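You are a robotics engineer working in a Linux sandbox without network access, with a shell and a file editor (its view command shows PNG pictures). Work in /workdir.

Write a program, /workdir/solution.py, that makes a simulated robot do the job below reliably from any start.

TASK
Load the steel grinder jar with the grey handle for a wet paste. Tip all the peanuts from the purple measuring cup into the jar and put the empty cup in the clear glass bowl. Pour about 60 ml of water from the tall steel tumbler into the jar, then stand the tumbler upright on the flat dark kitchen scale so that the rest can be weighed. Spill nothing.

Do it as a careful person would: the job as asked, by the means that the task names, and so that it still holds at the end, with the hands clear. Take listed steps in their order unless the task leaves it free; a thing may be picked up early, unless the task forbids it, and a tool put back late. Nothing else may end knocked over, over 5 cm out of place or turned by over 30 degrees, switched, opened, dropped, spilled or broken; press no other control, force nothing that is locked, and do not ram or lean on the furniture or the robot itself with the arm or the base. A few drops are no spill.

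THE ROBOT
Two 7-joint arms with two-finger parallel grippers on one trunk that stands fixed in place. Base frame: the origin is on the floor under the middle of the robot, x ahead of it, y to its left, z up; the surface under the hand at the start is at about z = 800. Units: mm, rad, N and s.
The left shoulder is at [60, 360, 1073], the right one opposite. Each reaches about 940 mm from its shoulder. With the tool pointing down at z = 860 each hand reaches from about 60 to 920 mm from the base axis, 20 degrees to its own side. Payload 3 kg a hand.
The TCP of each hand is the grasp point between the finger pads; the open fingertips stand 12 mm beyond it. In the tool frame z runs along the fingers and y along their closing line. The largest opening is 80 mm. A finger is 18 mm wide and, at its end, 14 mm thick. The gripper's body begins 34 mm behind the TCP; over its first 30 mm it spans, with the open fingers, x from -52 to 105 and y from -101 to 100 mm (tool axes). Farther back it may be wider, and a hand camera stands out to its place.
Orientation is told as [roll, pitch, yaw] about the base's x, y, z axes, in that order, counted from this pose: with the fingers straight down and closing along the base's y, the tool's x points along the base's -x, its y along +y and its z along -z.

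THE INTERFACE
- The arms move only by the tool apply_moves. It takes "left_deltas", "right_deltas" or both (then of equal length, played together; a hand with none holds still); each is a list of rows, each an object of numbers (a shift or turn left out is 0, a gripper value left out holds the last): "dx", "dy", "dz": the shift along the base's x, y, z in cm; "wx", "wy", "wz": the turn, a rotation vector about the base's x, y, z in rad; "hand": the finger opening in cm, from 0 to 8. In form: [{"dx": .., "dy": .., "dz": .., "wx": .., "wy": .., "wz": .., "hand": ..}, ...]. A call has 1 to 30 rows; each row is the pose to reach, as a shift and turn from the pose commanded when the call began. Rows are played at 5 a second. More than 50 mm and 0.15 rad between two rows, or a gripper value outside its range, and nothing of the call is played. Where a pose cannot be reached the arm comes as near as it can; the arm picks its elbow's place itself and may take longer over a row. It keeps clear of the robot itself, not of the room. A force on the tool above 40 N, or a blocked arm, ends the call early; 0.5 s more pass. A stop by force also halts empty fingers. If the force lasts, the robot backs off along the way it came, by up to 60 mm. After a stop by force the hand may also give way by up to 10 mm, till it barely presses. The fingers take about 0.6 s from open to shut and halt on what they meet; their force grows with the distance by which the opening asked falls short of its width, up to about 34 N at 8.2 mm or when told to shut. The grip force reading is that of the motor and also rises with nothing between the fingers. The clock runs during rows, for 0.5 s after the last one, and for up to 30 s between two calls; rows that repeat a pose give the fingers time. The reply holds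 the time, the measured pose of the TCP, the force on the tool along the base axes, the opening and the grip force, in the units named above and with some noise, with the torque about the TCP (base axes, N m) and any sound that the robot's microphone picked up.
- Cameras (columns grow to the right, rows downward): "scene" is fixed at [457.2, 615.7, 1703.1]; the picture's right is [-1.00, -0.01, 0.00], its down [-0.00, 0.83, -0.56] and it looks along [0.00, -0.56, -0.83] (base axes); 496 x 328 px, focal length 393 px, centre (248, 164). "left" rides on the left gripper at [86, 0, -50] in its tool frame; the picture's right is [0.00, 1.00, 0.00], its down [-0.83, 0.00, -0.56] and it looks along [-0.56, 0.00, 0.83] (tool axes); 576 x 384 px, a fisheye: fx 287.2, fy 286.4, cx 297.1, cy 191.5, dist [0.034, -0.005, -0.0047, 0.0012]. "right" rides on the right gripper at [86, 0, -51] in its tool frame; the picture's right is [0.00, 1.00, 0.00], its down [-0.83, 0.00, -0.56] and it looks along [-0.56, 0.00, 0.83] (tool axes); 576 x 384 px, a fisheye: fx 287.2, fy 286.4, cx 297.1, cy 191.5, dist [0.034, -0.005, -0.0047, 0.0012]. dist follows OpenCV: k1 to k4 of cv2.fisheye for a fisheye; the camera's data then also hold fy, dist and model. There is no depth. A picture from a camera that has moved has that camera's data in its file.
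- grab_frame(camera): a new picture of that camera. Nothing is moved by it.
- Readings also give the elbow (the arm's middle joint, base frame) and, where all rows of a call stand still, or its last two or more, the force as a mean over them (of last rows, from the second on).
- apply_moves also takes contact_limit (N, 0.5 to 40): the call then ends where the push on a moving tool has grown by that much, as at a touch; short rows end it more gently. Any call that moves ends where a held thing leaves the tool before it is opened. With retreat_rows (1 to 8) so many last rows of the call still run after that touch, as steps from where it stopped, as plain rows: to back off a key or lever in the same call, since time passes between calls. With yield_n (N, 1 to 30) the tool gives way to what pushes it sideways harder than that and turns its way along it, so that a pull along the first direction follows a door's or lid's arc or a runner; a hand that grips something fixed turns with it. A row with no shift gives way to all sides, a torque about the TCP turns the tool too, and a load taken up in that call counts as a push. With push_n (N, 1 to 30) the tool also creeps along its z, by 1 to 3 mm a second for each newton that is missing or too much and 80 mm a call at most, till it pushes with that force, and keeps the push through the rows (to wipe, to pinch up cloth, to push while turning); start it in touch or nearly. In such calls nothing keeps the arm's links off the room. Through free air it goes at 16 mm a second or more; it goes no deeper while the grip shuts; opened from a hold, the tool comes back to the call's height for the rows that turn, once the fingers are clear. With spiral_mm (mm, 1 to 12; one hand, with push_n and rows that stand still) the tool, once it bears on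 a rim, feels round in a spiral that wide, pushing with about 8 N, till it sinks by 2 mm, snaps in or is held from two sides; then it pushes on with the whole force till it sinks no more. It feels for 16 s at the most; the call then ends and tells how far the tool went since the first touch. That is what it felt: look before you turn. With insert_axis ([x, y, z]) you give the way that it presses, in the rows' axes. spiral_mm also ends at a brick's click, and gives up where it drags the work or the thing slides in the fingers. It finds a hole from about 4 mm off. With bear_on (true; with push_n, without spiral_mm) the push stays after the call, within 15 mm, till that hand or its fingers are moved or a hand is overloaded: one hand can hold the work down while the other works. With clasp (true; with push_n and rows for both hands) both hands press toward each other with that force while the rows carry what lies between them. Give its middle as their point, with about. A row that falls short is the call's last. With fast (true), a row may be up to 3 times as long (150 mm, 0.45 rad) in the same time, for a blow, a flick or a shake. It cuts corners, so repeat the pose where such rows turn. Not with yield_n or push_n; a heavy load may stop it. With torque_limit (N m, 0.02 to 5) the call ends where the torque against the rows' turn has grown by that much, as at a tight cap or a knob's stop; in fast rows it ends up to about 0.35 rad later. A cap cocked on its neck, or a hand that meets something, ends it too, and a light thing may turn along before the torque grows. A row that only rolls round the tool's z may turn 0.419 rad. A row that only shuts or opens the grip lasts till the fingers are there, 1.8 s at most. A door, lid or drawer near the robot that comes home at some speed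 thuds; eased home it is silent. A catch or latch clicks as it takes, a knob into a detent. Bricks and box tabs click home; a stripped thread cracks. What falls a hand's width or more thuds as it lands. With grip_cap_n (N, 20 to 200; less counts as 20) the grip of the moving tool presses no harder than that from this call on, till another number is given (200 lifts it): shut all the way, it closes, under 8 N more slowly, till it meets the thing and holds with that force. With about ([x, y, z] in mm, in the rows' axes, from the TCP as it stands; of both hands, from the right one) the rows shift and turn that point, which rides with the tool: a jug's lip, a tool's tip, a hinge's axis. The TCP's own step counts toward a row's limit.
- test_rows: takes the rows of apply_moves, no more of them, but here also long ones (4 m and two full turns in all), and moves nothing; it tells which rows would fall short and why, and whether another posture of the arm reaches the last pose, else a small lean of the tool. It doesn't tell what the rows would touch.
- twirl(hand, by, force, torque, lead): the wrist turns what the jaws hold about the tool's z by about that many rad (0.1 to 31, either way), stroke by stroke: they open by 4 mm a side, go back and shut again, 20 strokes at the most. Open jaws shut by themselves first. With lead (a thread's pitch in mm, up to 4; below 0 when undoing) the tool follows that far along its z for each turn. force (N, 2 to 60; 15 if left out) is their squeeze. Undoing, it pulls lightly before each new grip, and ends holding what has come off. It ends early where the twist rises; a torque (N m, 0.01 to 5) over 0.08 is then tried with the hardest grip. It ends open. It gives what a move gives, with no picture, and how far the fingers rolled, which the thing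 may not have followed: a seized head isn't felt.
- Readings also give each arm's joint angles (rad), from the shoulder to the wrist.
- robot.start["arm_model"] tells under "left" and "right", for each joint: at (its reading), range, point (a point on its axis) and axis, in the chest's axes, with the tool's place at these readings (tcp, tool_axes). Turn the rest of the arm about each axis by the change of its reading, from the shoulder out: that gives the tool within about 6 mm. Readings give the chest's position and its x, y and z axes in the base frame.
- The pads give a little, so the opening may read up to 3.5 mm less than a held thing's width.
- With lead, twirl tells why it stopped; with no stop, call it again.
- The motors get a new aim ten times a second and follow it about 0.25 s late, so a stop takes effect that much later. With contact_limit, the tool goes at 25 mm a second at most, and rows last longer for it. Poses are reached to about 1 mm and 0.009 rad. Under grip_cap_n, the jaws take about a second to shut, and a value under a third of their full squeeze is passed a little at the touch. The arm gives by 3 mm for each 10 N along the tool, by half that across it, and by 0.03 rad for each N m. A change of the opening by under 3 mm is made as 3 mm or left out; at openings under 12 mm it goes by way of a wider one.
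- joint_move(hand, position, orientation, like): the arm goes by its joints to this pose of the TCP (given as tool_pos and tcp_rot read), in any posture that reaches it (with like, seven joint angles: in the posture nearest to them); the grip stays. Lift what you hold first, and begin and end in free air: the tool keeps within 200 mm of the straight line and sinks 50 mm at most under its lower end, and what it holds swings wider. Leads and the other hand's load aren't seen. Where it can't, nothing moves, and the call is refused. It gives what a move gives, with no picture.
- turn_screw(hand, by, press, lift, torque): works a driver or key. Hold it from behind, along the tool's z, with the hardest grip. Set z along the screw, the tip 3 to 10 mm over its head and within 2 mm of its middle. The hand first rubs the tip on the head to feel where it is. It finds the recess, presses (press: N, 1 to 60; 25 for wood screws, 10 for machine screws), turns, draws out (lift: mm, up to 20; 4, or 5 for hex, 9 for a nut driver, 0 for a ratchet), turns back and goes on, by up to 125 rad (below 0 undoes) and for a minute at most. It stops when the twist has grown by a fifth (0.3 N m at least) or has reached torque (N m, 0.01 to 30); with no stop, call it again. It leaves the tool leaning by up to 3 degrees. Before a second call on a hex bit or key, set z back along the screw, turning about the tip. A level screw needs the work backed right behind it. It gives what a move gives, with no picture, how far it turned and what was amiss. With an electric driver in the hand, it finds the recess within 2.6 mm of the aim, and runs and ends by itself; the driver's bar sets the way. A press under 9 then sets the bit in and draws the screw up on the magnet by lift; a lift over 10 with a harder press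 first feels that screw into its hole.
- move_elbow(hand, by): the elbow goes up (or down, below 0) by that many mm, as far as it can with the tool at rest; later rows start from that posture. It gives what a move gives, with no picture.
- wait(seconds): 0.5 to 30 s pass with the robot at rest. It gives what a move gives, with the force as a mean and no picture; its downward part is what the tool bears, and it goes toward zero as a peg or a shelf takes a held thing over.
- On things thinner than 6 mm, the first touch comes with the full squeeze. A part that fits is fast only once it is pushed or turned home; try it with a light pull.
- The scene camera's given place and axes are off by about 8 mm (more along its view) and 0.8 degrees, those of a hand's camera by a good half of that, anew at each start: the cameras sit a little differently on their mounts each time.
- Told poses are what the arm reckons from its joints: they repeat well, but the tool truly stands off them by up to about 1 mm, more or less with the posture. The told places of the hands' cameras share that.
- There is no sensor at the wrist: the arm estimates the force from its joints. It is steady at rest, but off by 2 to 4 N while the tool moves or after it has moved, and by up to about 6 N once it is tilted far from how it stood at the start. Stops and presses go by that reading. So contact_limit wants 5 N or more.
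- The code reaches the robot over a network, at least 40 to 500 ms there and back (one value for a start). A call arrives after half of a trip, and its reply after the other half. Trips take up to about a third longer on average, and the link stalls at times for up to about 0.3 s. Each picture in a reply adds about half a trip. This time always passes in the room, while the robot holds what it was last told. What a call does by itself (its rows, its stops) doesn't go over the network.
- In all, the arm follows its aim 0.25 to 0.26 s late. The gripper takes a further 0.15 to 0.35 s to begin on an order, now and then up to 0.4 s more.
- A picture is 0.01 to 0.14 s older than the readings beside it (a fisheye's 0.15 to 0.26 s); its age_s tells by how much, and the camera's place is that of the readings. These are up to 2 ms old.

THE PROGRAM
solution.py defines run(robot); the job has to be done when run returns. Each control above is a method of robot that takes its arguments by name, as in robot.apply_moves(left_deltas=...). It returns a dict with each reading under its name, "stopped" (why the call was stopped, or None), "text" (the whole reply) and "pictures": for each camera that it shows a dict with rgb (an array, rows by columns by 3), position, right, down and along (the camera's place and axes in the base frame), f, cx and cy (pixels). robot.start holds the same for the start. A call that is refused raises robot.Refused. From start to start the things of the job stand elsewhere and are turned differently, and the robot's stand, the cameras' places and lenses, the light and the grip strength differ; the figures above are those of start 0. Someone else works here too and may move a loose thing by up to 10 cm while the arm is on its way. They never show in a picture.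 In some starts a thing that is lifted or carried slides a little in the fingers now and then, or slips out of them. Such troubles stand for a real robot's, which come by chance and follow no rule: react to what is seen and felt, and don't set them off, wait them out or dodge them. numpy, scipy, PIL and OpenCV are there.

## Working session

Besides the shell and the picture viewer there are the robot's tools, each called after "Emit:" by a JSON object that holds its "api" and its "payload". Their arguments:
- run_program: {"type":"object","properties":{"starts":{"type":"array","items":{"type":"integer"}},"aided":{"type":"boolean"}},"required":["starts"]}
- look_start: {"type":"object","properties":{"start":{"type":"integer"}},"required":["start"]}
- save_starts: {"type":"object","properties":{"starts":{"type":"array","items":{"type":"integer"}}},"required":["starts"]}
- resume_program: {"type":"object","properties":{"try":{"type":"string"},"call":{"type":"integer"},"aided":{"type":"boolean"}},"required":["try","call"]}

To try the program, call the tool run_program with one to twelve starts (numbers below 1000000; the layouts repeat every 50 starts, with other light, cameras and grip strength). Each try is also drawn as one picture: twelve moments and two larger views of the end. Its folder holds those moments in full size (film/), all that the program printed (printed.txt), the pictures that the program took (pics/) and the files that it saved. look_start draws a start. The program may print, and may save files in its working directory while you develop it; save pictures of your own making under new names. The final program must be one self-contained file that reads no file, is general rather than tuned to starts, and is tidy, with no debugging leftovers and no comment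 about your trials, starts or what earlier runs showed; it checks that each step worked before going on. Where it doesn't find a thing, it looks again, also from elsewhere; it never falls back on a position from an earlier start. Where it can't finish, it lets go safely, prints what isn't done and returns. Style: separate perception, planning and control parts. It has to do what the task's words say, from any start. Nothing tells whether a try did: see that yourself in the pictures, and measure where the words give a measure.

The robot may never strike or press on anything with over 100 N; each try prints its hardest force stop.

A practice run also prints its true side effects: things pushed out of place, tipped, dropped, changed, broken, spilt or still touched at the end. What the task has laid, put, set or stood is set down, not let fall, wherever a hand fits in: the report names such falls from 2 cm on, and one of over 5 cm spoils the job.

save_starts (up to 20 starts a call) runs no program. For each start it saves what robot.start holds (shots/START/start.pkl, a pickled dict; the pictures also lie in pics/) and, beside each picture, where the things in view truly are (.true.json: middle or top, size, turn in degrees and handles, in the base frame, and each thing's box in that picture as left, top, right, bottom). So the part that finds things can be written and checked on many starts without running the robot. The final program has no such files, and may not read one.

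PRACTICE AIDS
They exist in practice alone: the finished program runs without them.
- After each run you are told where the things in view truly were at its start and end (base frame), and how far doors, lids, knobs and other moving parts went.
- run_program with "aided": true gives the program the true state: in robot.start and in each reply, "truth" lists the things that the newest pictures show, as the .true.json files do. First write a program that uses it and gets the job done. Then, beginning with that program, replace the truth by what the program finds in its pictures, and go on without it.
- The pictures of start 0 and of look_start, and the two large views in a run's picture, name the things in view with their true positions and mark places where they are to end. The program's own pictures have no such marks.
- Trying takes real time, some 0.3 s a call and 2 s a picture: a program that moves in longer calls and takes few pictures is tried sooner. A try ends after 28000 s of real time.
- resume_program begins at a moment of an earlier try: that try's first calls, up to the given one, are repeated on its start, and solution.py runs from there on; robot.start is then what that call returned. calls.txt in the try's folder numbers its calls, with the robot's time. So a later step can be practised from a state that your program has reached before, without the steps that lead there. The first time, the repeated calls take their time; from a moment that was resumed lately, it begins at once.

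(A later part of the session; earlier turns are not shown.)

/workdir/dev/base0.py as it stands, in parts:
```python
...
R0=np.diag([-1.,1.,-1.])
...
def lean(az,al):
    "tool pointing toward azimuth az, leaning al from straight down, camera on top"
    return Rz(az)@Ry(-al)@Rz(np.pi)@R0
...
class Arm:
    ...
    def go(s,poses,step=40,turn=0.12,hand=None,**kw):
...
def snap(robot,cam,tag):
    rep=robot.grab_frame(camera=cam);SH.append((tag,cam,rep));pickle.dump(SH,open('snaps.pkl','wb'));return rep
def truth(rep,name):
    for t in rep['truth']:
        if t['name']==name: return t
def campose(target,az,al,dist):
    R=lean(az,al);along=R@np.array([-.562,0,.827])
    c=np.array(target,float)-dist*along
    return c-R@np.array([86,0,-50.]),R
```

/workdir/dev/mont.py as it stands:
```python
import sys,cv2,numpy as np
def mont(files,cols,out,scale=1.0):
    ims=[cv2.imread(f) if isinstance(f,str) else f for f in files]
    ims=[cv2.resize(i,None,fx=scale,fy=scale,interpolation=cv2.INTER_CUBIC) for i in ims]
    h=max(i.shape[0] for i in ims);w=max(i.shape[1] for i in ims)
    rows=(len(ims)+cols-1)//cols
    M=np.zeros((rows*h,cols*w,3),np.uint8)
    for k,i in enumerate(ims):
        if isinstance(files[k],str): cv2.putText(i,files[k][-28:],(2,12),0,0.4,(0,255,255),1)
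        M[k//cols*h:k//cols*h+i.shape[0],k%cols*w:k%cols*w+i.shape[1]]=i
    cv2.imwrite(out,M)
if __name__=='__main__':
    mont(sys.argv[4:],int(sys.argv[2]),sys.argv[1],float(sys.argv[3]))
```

View /tmp/m1.png

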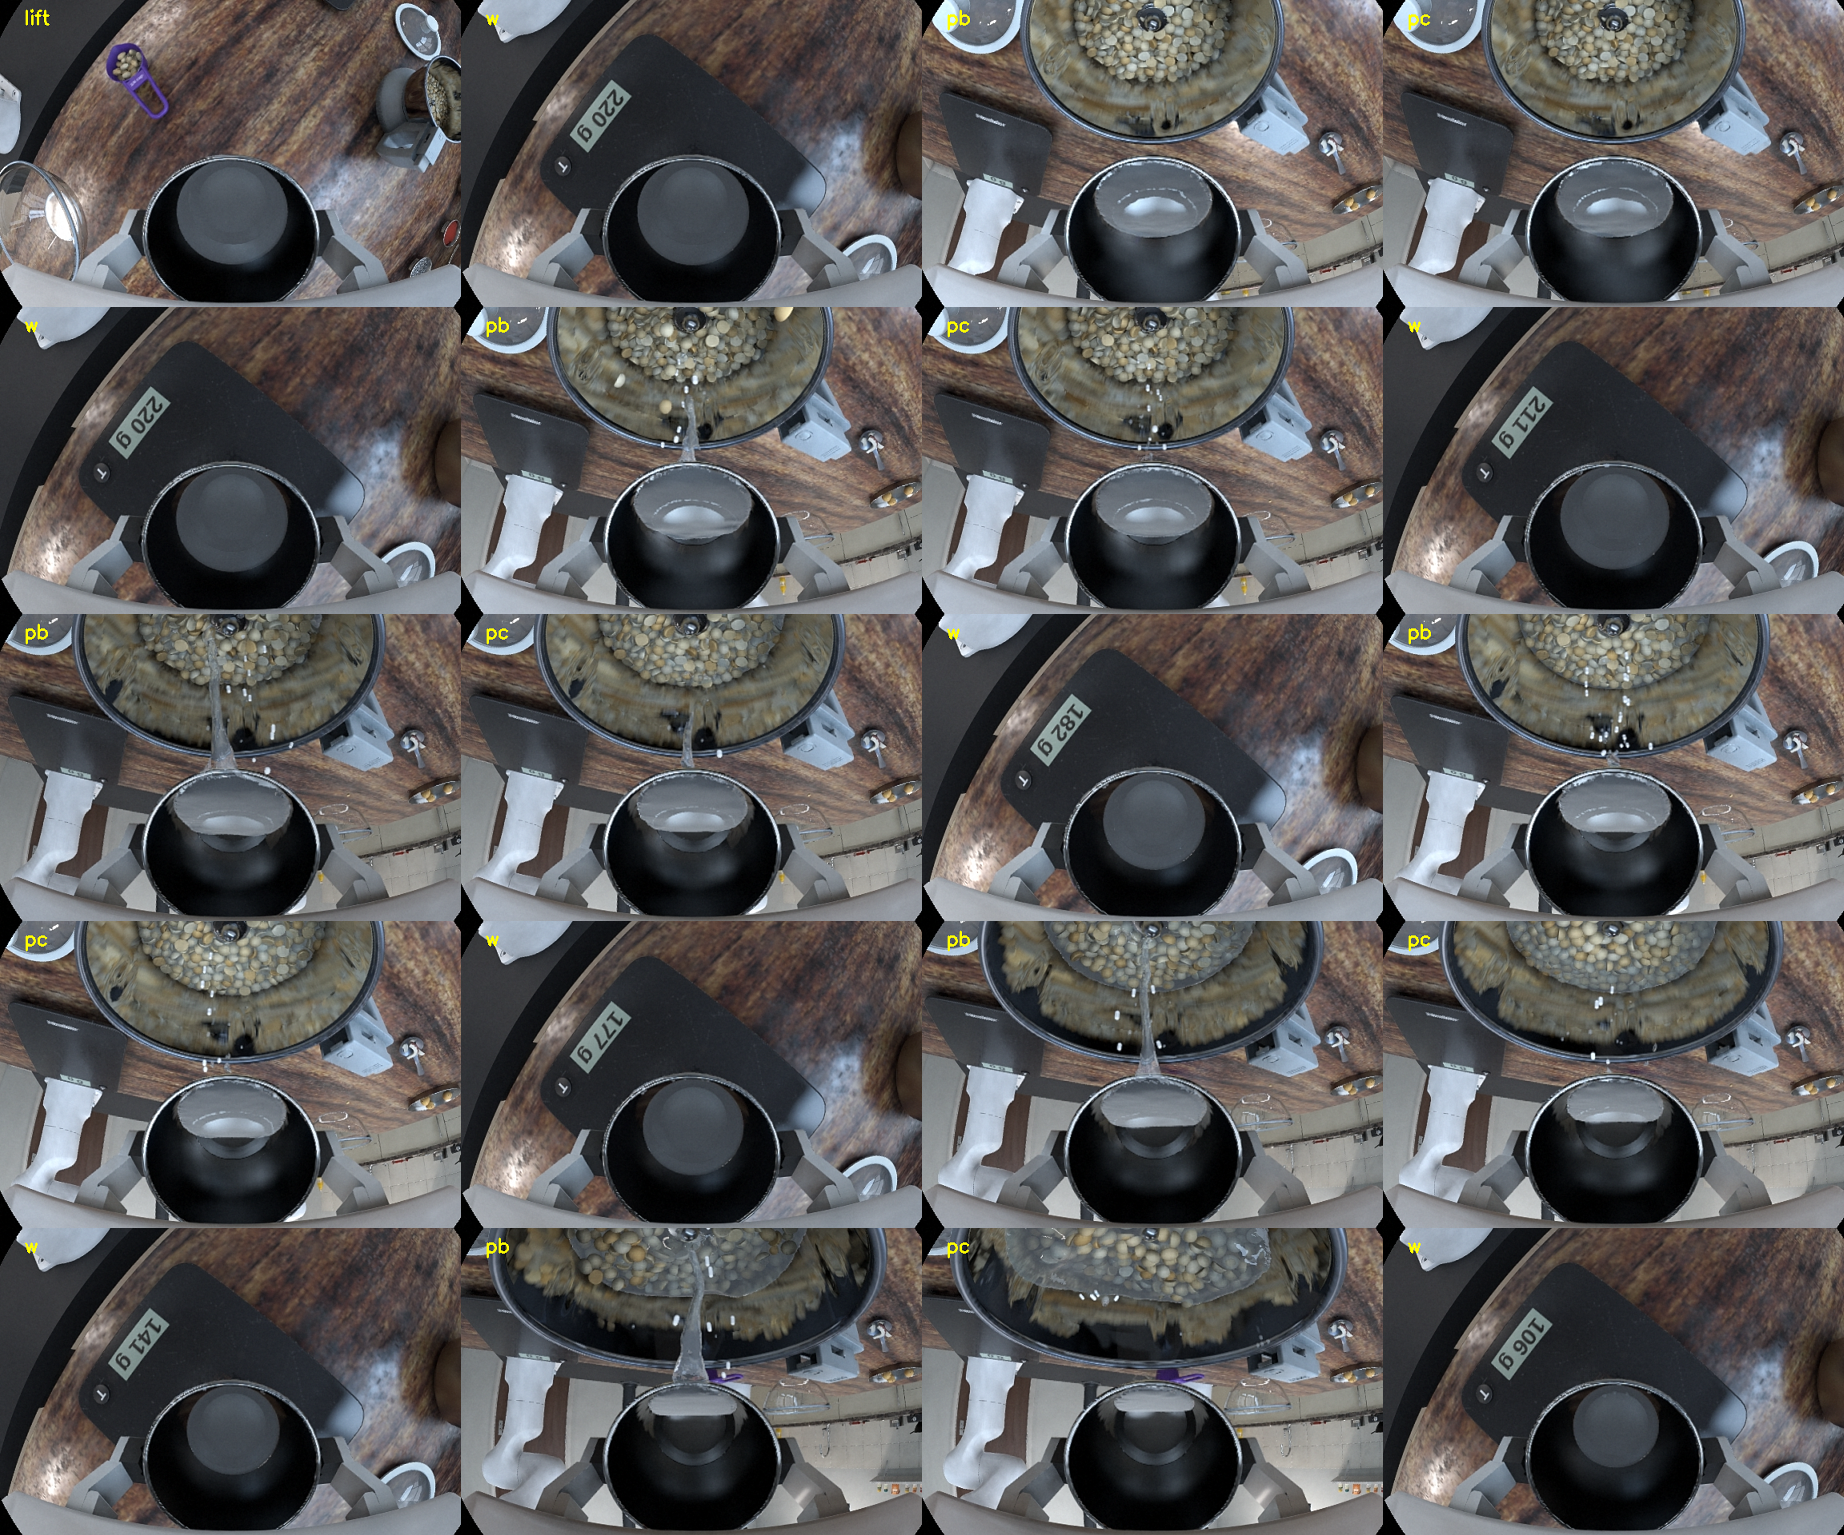

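```bash
cd /workdir; cat dev/base0.py - > solution.py <<'E'
def run(robot):
    L=Arm(robot,'left');Rr=Arm(robot,'right')
    d=np.radians;Z=np.array([0,0,1.])
    def look(A,tag,target,az,al,dist):
        p,R=campose(target,d(az),d(al),dist)
        A.go([(p,R)]);robot.wait(seconds=0.8);snap(robot,A.side,tag)
    def shot(tag,cam='left'):
        robot.wait(seconds=0.8);r=snap(robot,cam,tag);print(tag,truth(r,'measuring cup'))
    def u(a): return np.array([np.cos(d(a)),np.sin(d(a)),0])
    look(Rr,'s',[450,-250,800],180,15,420)
    look(Rr,'s',[373,-328,850],130,34,260)
    look(Rr,'s',[373,-328,850],110,0,260)
    Rr.go([([450,-620,1200],R0)])
    look(L,'s',[520,200,800],200,15,420)
    look(L,'s',[450,50,800],120,34,300)
    f=u(168);R=lean(d(168),d(45));C=np.array([368,-65,831.])+34*f
    g=C-52*f
    L.go([(g+Z*60,R)],hand=60);shot('pre')
    L.go([(g,R)],step=8);shot('at')
    L.go([(g,R)]*2,hand=0);shot('grip')
    L.go([(g+Z*150,R)],step=15);shot('lift')
    f=u(65);R=lean(d(65),d(45));lip=84*f+3*Z;ax=np.cross(Z,f);J=np.array([699,181,903.])
    def pose(t):
        h=np.interp(t,[0,30,60,130],[55,30,12,12]);t=d(t);Q=Rot.from_rotvec(ax*t).as_matrix()
        return J-8*f+Z*h-Q@lip,Q@R
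    p,Q=pose(0);L.go([(p+Z*30,Q),(p,Q)],step=25,turn=.08);shot('p0')
    t0=0
    for T in (50,65,80,90,100,110,120):
        L.go([pose(t) for t in np.arange(t0+2.5,T+.1,2.5)]);t0=T;shot('t%d'%T)
    snap(robot,'scene','t')
    L.go([pose(t) for t in np.arange(120,40,-6)])
    f=u(5);R=lean(d(5),d(20));Q=Rot.from_rotvec(np.cross(Z,f)*d(25)).as_matrix()
    toe=Q@((52+25)*f-31*Z);p=np.array([373,-328,809.])+35*f-toe
    L.go([(L.p+Z*20,L.R),(np.array([500,-50,1000]),lean(d(30),d(20))),(p+Z*110,R)]);shot('over')
    L.go([(p+Z*20,R)],step=15);shot('in');snap(robot,'scene','in')
    L.go([(p-Z*5,R)],step=2,contact_limit=5);shot('touch');print(L.p-p)
    L.go([(L.p,R)]*2,hand=50);shot('rel')
    L.go([(p+Z*100,R)],step=15);shot('up')
E
```

```text
(no output)
```

Emit:
{"api": "run_program", "payload": {"starts": [0], "aided": true}}

```text
start 0: the program ran to its end; ended at 94 s after 71 calls; force stops 0; side effects: none; picture: runs/008_start0/film.png
truly, at the start (base frame, mm): measuring cup middle [368.0, -65.0, 817.0], turned -12.0 degrees; grinder jar middle [699.0, 158.0, 856.0], turned 90.0 degrees; glass mixing bowl middle [373.0, -328.0, 844.0], turned 163.0 degrees; water tumbler middle [550.0, -82.0, 848.0], turned 16.0 degrees; kitchen scale pan top [428.0, 300.0, 818.0], turned -90.0 degrees; lid latch middle [699.0, 85.0, 904.0], slid to 0.0 (shut 0.0, open 9.0); coconut slice middle [679.0, -139.0, 811.0], turned -102.0 degrees; tablespoon middle [671.0, -195.0, 809.0], turned -101.0 degrees; coconut slice middle [690.0, -139.0, 808.0], turned -101.0 degrees; coconut slice middle [674.0, -128.0, 806.0], turned -101.0 degrees; jar spindle middle [699.0, 181.0, 831.0], turned to -0.0 degrees (shut 0.0, open 360.0); grinder jar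 lid middle [645.0, 335.0, 823.0], turned -90.0 degrees
truly, at the end (base frame, mm): measuring cup middle [360.0, -328.0, 823.0], turned -176.0 degrees; grinder jar middle [699.0, 158.0, 856.0], turned 90.0 degrees; glass mixing bowl middle [373.0, -328.0, 844.0], turned 163.0 degrees; water tumbler middle [550.0, -82.0, 848.0], turned 16.0 degrees; kitchen scale pan top [428.0, 300.0, 818.0], turned -90.0 degrees; dough ball middle [605.0, -460.0, 816.0]; dough ball middle [599.0, -536.0, 816.0]; small steel plate middle [625.0, -500.0, 809.0], turned -90.0 degrees; tablespoon middle [671.0, -195.0, 809.0], turned -101.0 degrees; dough ball middle [664.0, -501.0, 817.0]; coconut slice middle [679.0, -139.0, 811.0], turned -102.0 degrees; coconut slice middle [674.0, -128.0, 806.0], turned -101.0 degrees; coconut slice middle [690.0, -139.0, 808.0], turned -101.0 degrees
truly, parts that move: lid latch slides from 0 (shut) to 9 (open) mm: 0 at the start, 0 to 0 on the way, 0 at the end; jar spindle turns from 0 (shut) to 360 (open) degrees: -0 at the start, -0 to -0 on the way, 0 at the end; kitchen scale tare button slides from 0 (shut) to 2 (open) mm: -0 at the start, -0 to -0 on the way, -0 at the end; pulse button slides from 0 (shut) to 4 (open) mm: -0 at the start, -0 to -0 on the way, -0 at the end
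: -80.0, 'tilt': 90, 'foot_top_z': [917.0, 1046.0]}
left t 62.2 err 0.2 0.003 q [-0.571, 0.848, 0.859, 1.454, 0.318, 1.363, -1.944] F [-2.0, 0.2, -0.2] M [-0.01, -0.29, 0.04] w 34.8 34.0 None
t100 {'name': 'measuring cup', 'centre': [693.0, 168.0, 983.0], 'size': [129.0, 58.0, 35.0], 'yaw': 66.0, 'tilt': 100, 'foot_top_z': [917.0, 1050.0]}
left t 65.1 err 0.7 0.006 q [-0.6, 0.96, 0.88, 1.37, 0.384, 1.461, -1.977] F [-2.0, -0.1, 2.4] M [0.31, -0.3, 0.09] w 34.8 33.7 None
t110 {'name': 'measuring cup', 'centre': [698.0, 179.0, 983.0], 'size': [129.0, 58.0, 35.0], 'yaw': 66.0, 'tilt': 110, 'foot_top_z': [916.0, 1050.0]}
left t 68.2 err 0.6 0.002 q [-0.609, 1.084, 0.895, 1.267, 0.445, 1.564, -1.979] F [-2.8, 0.0, 1.4] M [0.09, -0.35, 0.08] w 34.8 34.0 None
t120 {'name': 'measuring cup', 'centre': [704.0, 189.0, 981.0], 'size': [129.0, 58.0, 35.0], 'yaw': 65.0, 'tilt': 120, 'foot_top_z': [916.0, 1046.0]}
left t 73.5 err 0.9 0.005 q [-0.108, 0.476, 0.581, 1.735, -0.367, 1.028, -1.396] F [-0.1, 0.7, 3.3] M [-0.05, -0.09, 0.0] w 34.8 33.8 None
left t 77.2 err 0.7 0.006 q [0.771, 0.806, 0.703, 1.309, -0.895, 1.243, -1.419] F [0.5, 1.0, 2.2] M [-0.11, 0.02, 0.0] w 34.8 33.7 None
over {'name': 'measuring cup', 'centre': [361.0, -329.0, 959.0], 'size': [129.0, 58.0, 35.0], 'yaw': -175.0, 'tilt': 25, 'foot_top_z': [916.0, 1002.0]}
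left t 80.5 err 0.5 0.003 q [0.775, 0.923, 0.674, 1.344, -0.99, 1.126, -1.344] F [2.5, -0.5, 1.2] M [0.02, 0.06, 0.19] w 34.8 33.9 None
in {'name': 'measuring cup', 'centre': [361.0, -330.0, 869.0], 'size': [129.0, 58.0, 35.0], 'yaw': -175.0, 'tilt': 25, 'foot_top_z': [827.0, 912.0]}
left t 85.5 err 0.5 0.004 q [0.787, 0.958, 0.651, 1.342, -1.007, 1.096, -1.326] F [-1.0, -0.6, 2.0] M [0.13, -0.34, 0.13] w 34.8 33.9 None
touch {'name': 'measuring cup', 'centre': [361.0, -330.0, 844.0], 'size': [129.0, 58.0, 35.0], 'yaw': -175.0, 'tilt': 25, 'foot_top_z': [802.0, 887.0]}
[ 0.  0. -5.]
left t 88.5 err 0.4 0.005 q [0.785, 0.958, 0.653, 1.342, -1.007, 1.096, -1.326] F [-0.9, -0.6, 2.2] M [0.13, -0.33, 0.13] w 49.7 0.1 None
rel {'name': 'measuring cup', 'centre': [360.0, -328.0, 823.0], 'size': [129.0, 58.0, 35.0], 'yaw': -176.0, 'tilt': 1, 'foot_top_z': [804.0, 841.0]}
left t 92.2 err 0.5 0.005 q [0.763, 0.817, 0.71, 1.321, -0.908, 1.225, -1.417] F [0.4, 0.3, 0.2] M [0.03, -0.15, 0.12] w 49.7 0.0 None
up {'name': 'measuring cup', 'centre': [360.0, -328.0, 823.0], 'size': [129.0, 58.0, 35.0], 'yaw': -176.0, 'tilt': 1, 'foot_top_z': [804.0, 841.0]}
```

```bash
cd /workdir; cat > dev/snaps.py <<'E'
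import sys;sys.path.insert(0,'/workdir/dev')
import pickle,cv2,numpy as np
from mont import mont
S=pickle.load(open(sys.argv[1]+'/snaps.pkl','rb'))
I=[]
for t,c,r in S:
    if t!='s':
        im=np.ascontiguousarray(r['pictures'][c]['rgb'][...,::-1]);cv2.putText(im,t,(30,30),0,.8,(0,255,255),2);I.append(im)
mont(I,4,'/tmp/m1.png',0.8)
E
python3 dev/snaps.py runs/008_start0; cut -c1-190 runs/008_start0/printed.txt | head -32
```

```text
right t 2.0 err 0.4 0.004 q [0.227, -0.522, 0.049, 2.407, 0.093, 1.506, 0.248] F [0.7, 0.8, 0.2] M [-0.2, -0.07, -0.03] w 79.9 0.0 None
right t 6.0 err 0.2 0.005 q [-0.021, -0.284, -0.175, 2.499, 0.323, 1.41, 0.562] F [1.6, -0.3, 0.3] M [-0.05, 0.35, 0.03] w 79.9 0.0 None
right t 9.5 err 0.6 0.004 q [0.009, -0.757, 0.297, 2.875, 0.243, 1.014, 1.319] F [0.3, -0.3, -0.3] M [-0.02, -0.1, 0.04] w 79.9 0.0 None
right t 14.0 err 0.5 0.004 q [-0.017, -0.337, -0.489, 2.051, -0.155, 1.391, -0.457] F [0.2, -1.2, -0.9] M [0.09, -0.05, 0.0] w 79.9 0.1 None
left t 15.6 err 1.1 0.002 q [0.154, -0.26, 0.187, 2.176, 0.211, 1.429, 0.628] F [0.8, -0.5, 0.4] M [0.11, 0.17, -0.09] w 79.9 0.1 None
left t 20.2 err 0.8 0.004 q [0.421, 0.414, 0.405, 1.662, -0.278, 1.686, -0.157] F [0.4, 0.8, 1.2] M [-0.15, 0.07, -0.05] w 79.9 0.0 None
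left t 24.0 err 0.8 0.006 q [0.464, 0.634, 0.367, 1.703, 0.218, 1.503, 0.545] F [-0.9, 0.1, -0.1] M [0.07, 0.12, -0.07] w 59.9 0.1 None
pre {'name': 'measuring cup', 'centre': [368.0, -65.0, 817.0], 'size': [129.0, 58.0, 35.0], 'yaw': -12.0, 'tilt': 0, 'foot_top_z': [800.0, 835.0]}
left t 27.8 err 0.5 0.003 q [0.483, 0.738, 0.347, 1.698, 0.194, 1.407, 0.52] F [-0.1, -0.6, 1.9] M [0.21, 0.06, -0.1] w 59.9 0.0 None
at {'name': 'measuring cup', 'centre': [368.0, -65.0, 817.0], 'size': [129.0, 58.0, 35.0], 'yaw': -12.0, 'tilt': 0, 'foot_top_z': [800.0, 835.0]}
left t 31.3 err 0.5 0.004 q [0.483, 0.738, 0.347, 1.698, 0.195, 1.407, 0.52] F [-0.2, -0.5, 1.8] M [0.21, 0.07, -0.1] w 34.8 34.1 None
grip {'name': 'measuring cup', 'centre': [368.0, -65.0, 817.0], 'size': [129.0, 58.0, 35.0], 'yaw': -12.0, 'tilt': 0, 'foot_top_z': [800.0, 835.0]}
left t 35.5 err 0.7 0.003 q [0.442, 0.504, 0.389, 1.663, 0.255, 1.662, 0.579] F [1.1, -0.7, -0.1] M [0.15, 0.25, -0.19] w 34.8 33.9 None
lift {'name': 'measuring cup', 'centre': [368.0, -65.0, 966.0], 'size': [129.0, 58.0, 35.0], 'yaw': -12.0, 'tilt': 0, 'foot_top_z': [949.0, 984.0]}
left t 42.5 err 0.4 0.005 q [0.316, 0.546, 0.353, 1.662, -0.986, 1.347, -0.939] F [2.9, -0.1, 2.4] M [-0.2, 0.19, 0.33] w 34.8 33.8 None
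left t 43.3 err 0.6 0.007 q [0.319, 0.569, 0.347, 1.663, -0.997, 1.333, -0.922] F [1.2, 0.0, 2.2] M [-0.23, 0.09, 0.13] w 34.8 34.3 None
p0 {'name': 'measuring cup', 'centre': [668.0, 113.0, 941.0], 'size': [129.0, 58.0, 35.0], 'yaw': -115.0, 'tilt': 0, 'foot_top_z': [924.0, 958.0]}
left t 49.4 err 0.8 0.001 q [-0.206, 0.497, 0.646, 1.724, -0.241, 1.026, -1.499] F [-0.7, 1.0, 1.0] M [-0.19, -0.12, -0.06] w 34.8 33.8 None
t50 {'name': 'measuring cup', 'centre': [672.0, 123.0, 961.0], 'size': [129.0, 58.0, 35.0], 'yaw': -115.0, 'tilt': 50, 'foot_top_z': [901.0, 1022.0]}
left t 52.8 err 1.0 0.005 q [-0.353, 0.56, 0.733, 1.676, -0.021, 1.079, -1.689] F [0.5, -0.4, -0.8] M [0.05, -0.19, -0.13] w 34.8 33.7 None
t65 {'name': 'measuring cup', 'centre': [677.0, 134.0, 968.0], 'size': [129.0, 58.0, 35.0], 'yaw': -115.0, 'tilt': 65, 'foot_top_z': [902.0, 1034.0]}
left t 56.2 err 0.5 0.002 q [-0.471, 0.66, 0.801, 1.599, 0.154, 1.183, -1.833] F [-0.4, -1.2, -0.1] M [0.05, -0.27, -0.16] w 34.8 33.6 None
t80 {'name': 'measuring cup', 'centre': [684.0, 148.0, 977.0], 'size': [129.0, 58.0, 35.0], 'yaw': -115.0, 'tilt': 80, 'foot_top_z': [911.0, 1044.0]}
left t 59.2 err 0.6 0.006 q [-0.527, 0.749, 0.834, 1.527, 0.243, 1.274, -1.897] F [-1.7, -0.4, 0.6] M [0.09, -0.25, -0.03] w 34.8 34.2 None
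t90 {'name': 'measuring cup', 'centre': [688.0, 157.0, 982.0], 'size': [129.0, 58.0, 35.0], 'yaw': -80.0, 'tilt': 90, 'foot_top_z': [917.0, 1046.0]}
left t 62.2 err 0.2 0.003 q [-0.571, 0.848, 0.859, 1.454, 0.318, 1.363, -1.944] F [-2.0, 0.2, -0.2] M [-0.01, -0.29, 0.04] w 34.8 34.0 None
t100 {'name': 'measuring cup', 'centre': [693.0, 168.0, 983.0], 'size': [129.0, 58.0, 35.0], 'yaw': 66.0, 'tilt': 100, 'foot_top_z': [917.0, 1050.0]}
left t 65.1 err 0.7 0.006 q [-0.6, 0.96, 0.88, 1.37, 0.384, 1.461, -1.977] F [-2.0, -0.1, 2.4] M [0.31, -0.3, 0.09] w 34.8 33.7 None
t110 {'name': 'measuring cup', 'centre': [698.0, 179.0, 983.0], 'size': [129.0, 58.0, 35.0], 'yaw': 66.0, 'tilt': 110, 'foot_top_z': [916.0, 1050.0]}
left t 68.2 err 0.6 0.002 q [-0.609, 1.084, 0.895, 1.267, 0.445, 1.564, -1.979] F [-2.8, 0.0, 1.4] M [0.09, -0.35, 0.08] w 34.8 34.0 None
t120 {'name': 'measuring cup', 'centre': [704.0, 189.0, 981.0], 'size': [129.0, 58.0, 35.0], 'yaw': 65.0, 'tilt': 120, 'foot_top_z': [916.0, 1046.0]}
left t 73.5 err 0.9 0.005 q [-0.108, 0.476, 0.581, 1.735, -0.367, 1.028, -1.396] F [-0.1, 0.7, 3.3] M [-0.05, -0.09, 0.0] w 34.8 33.8 None
```

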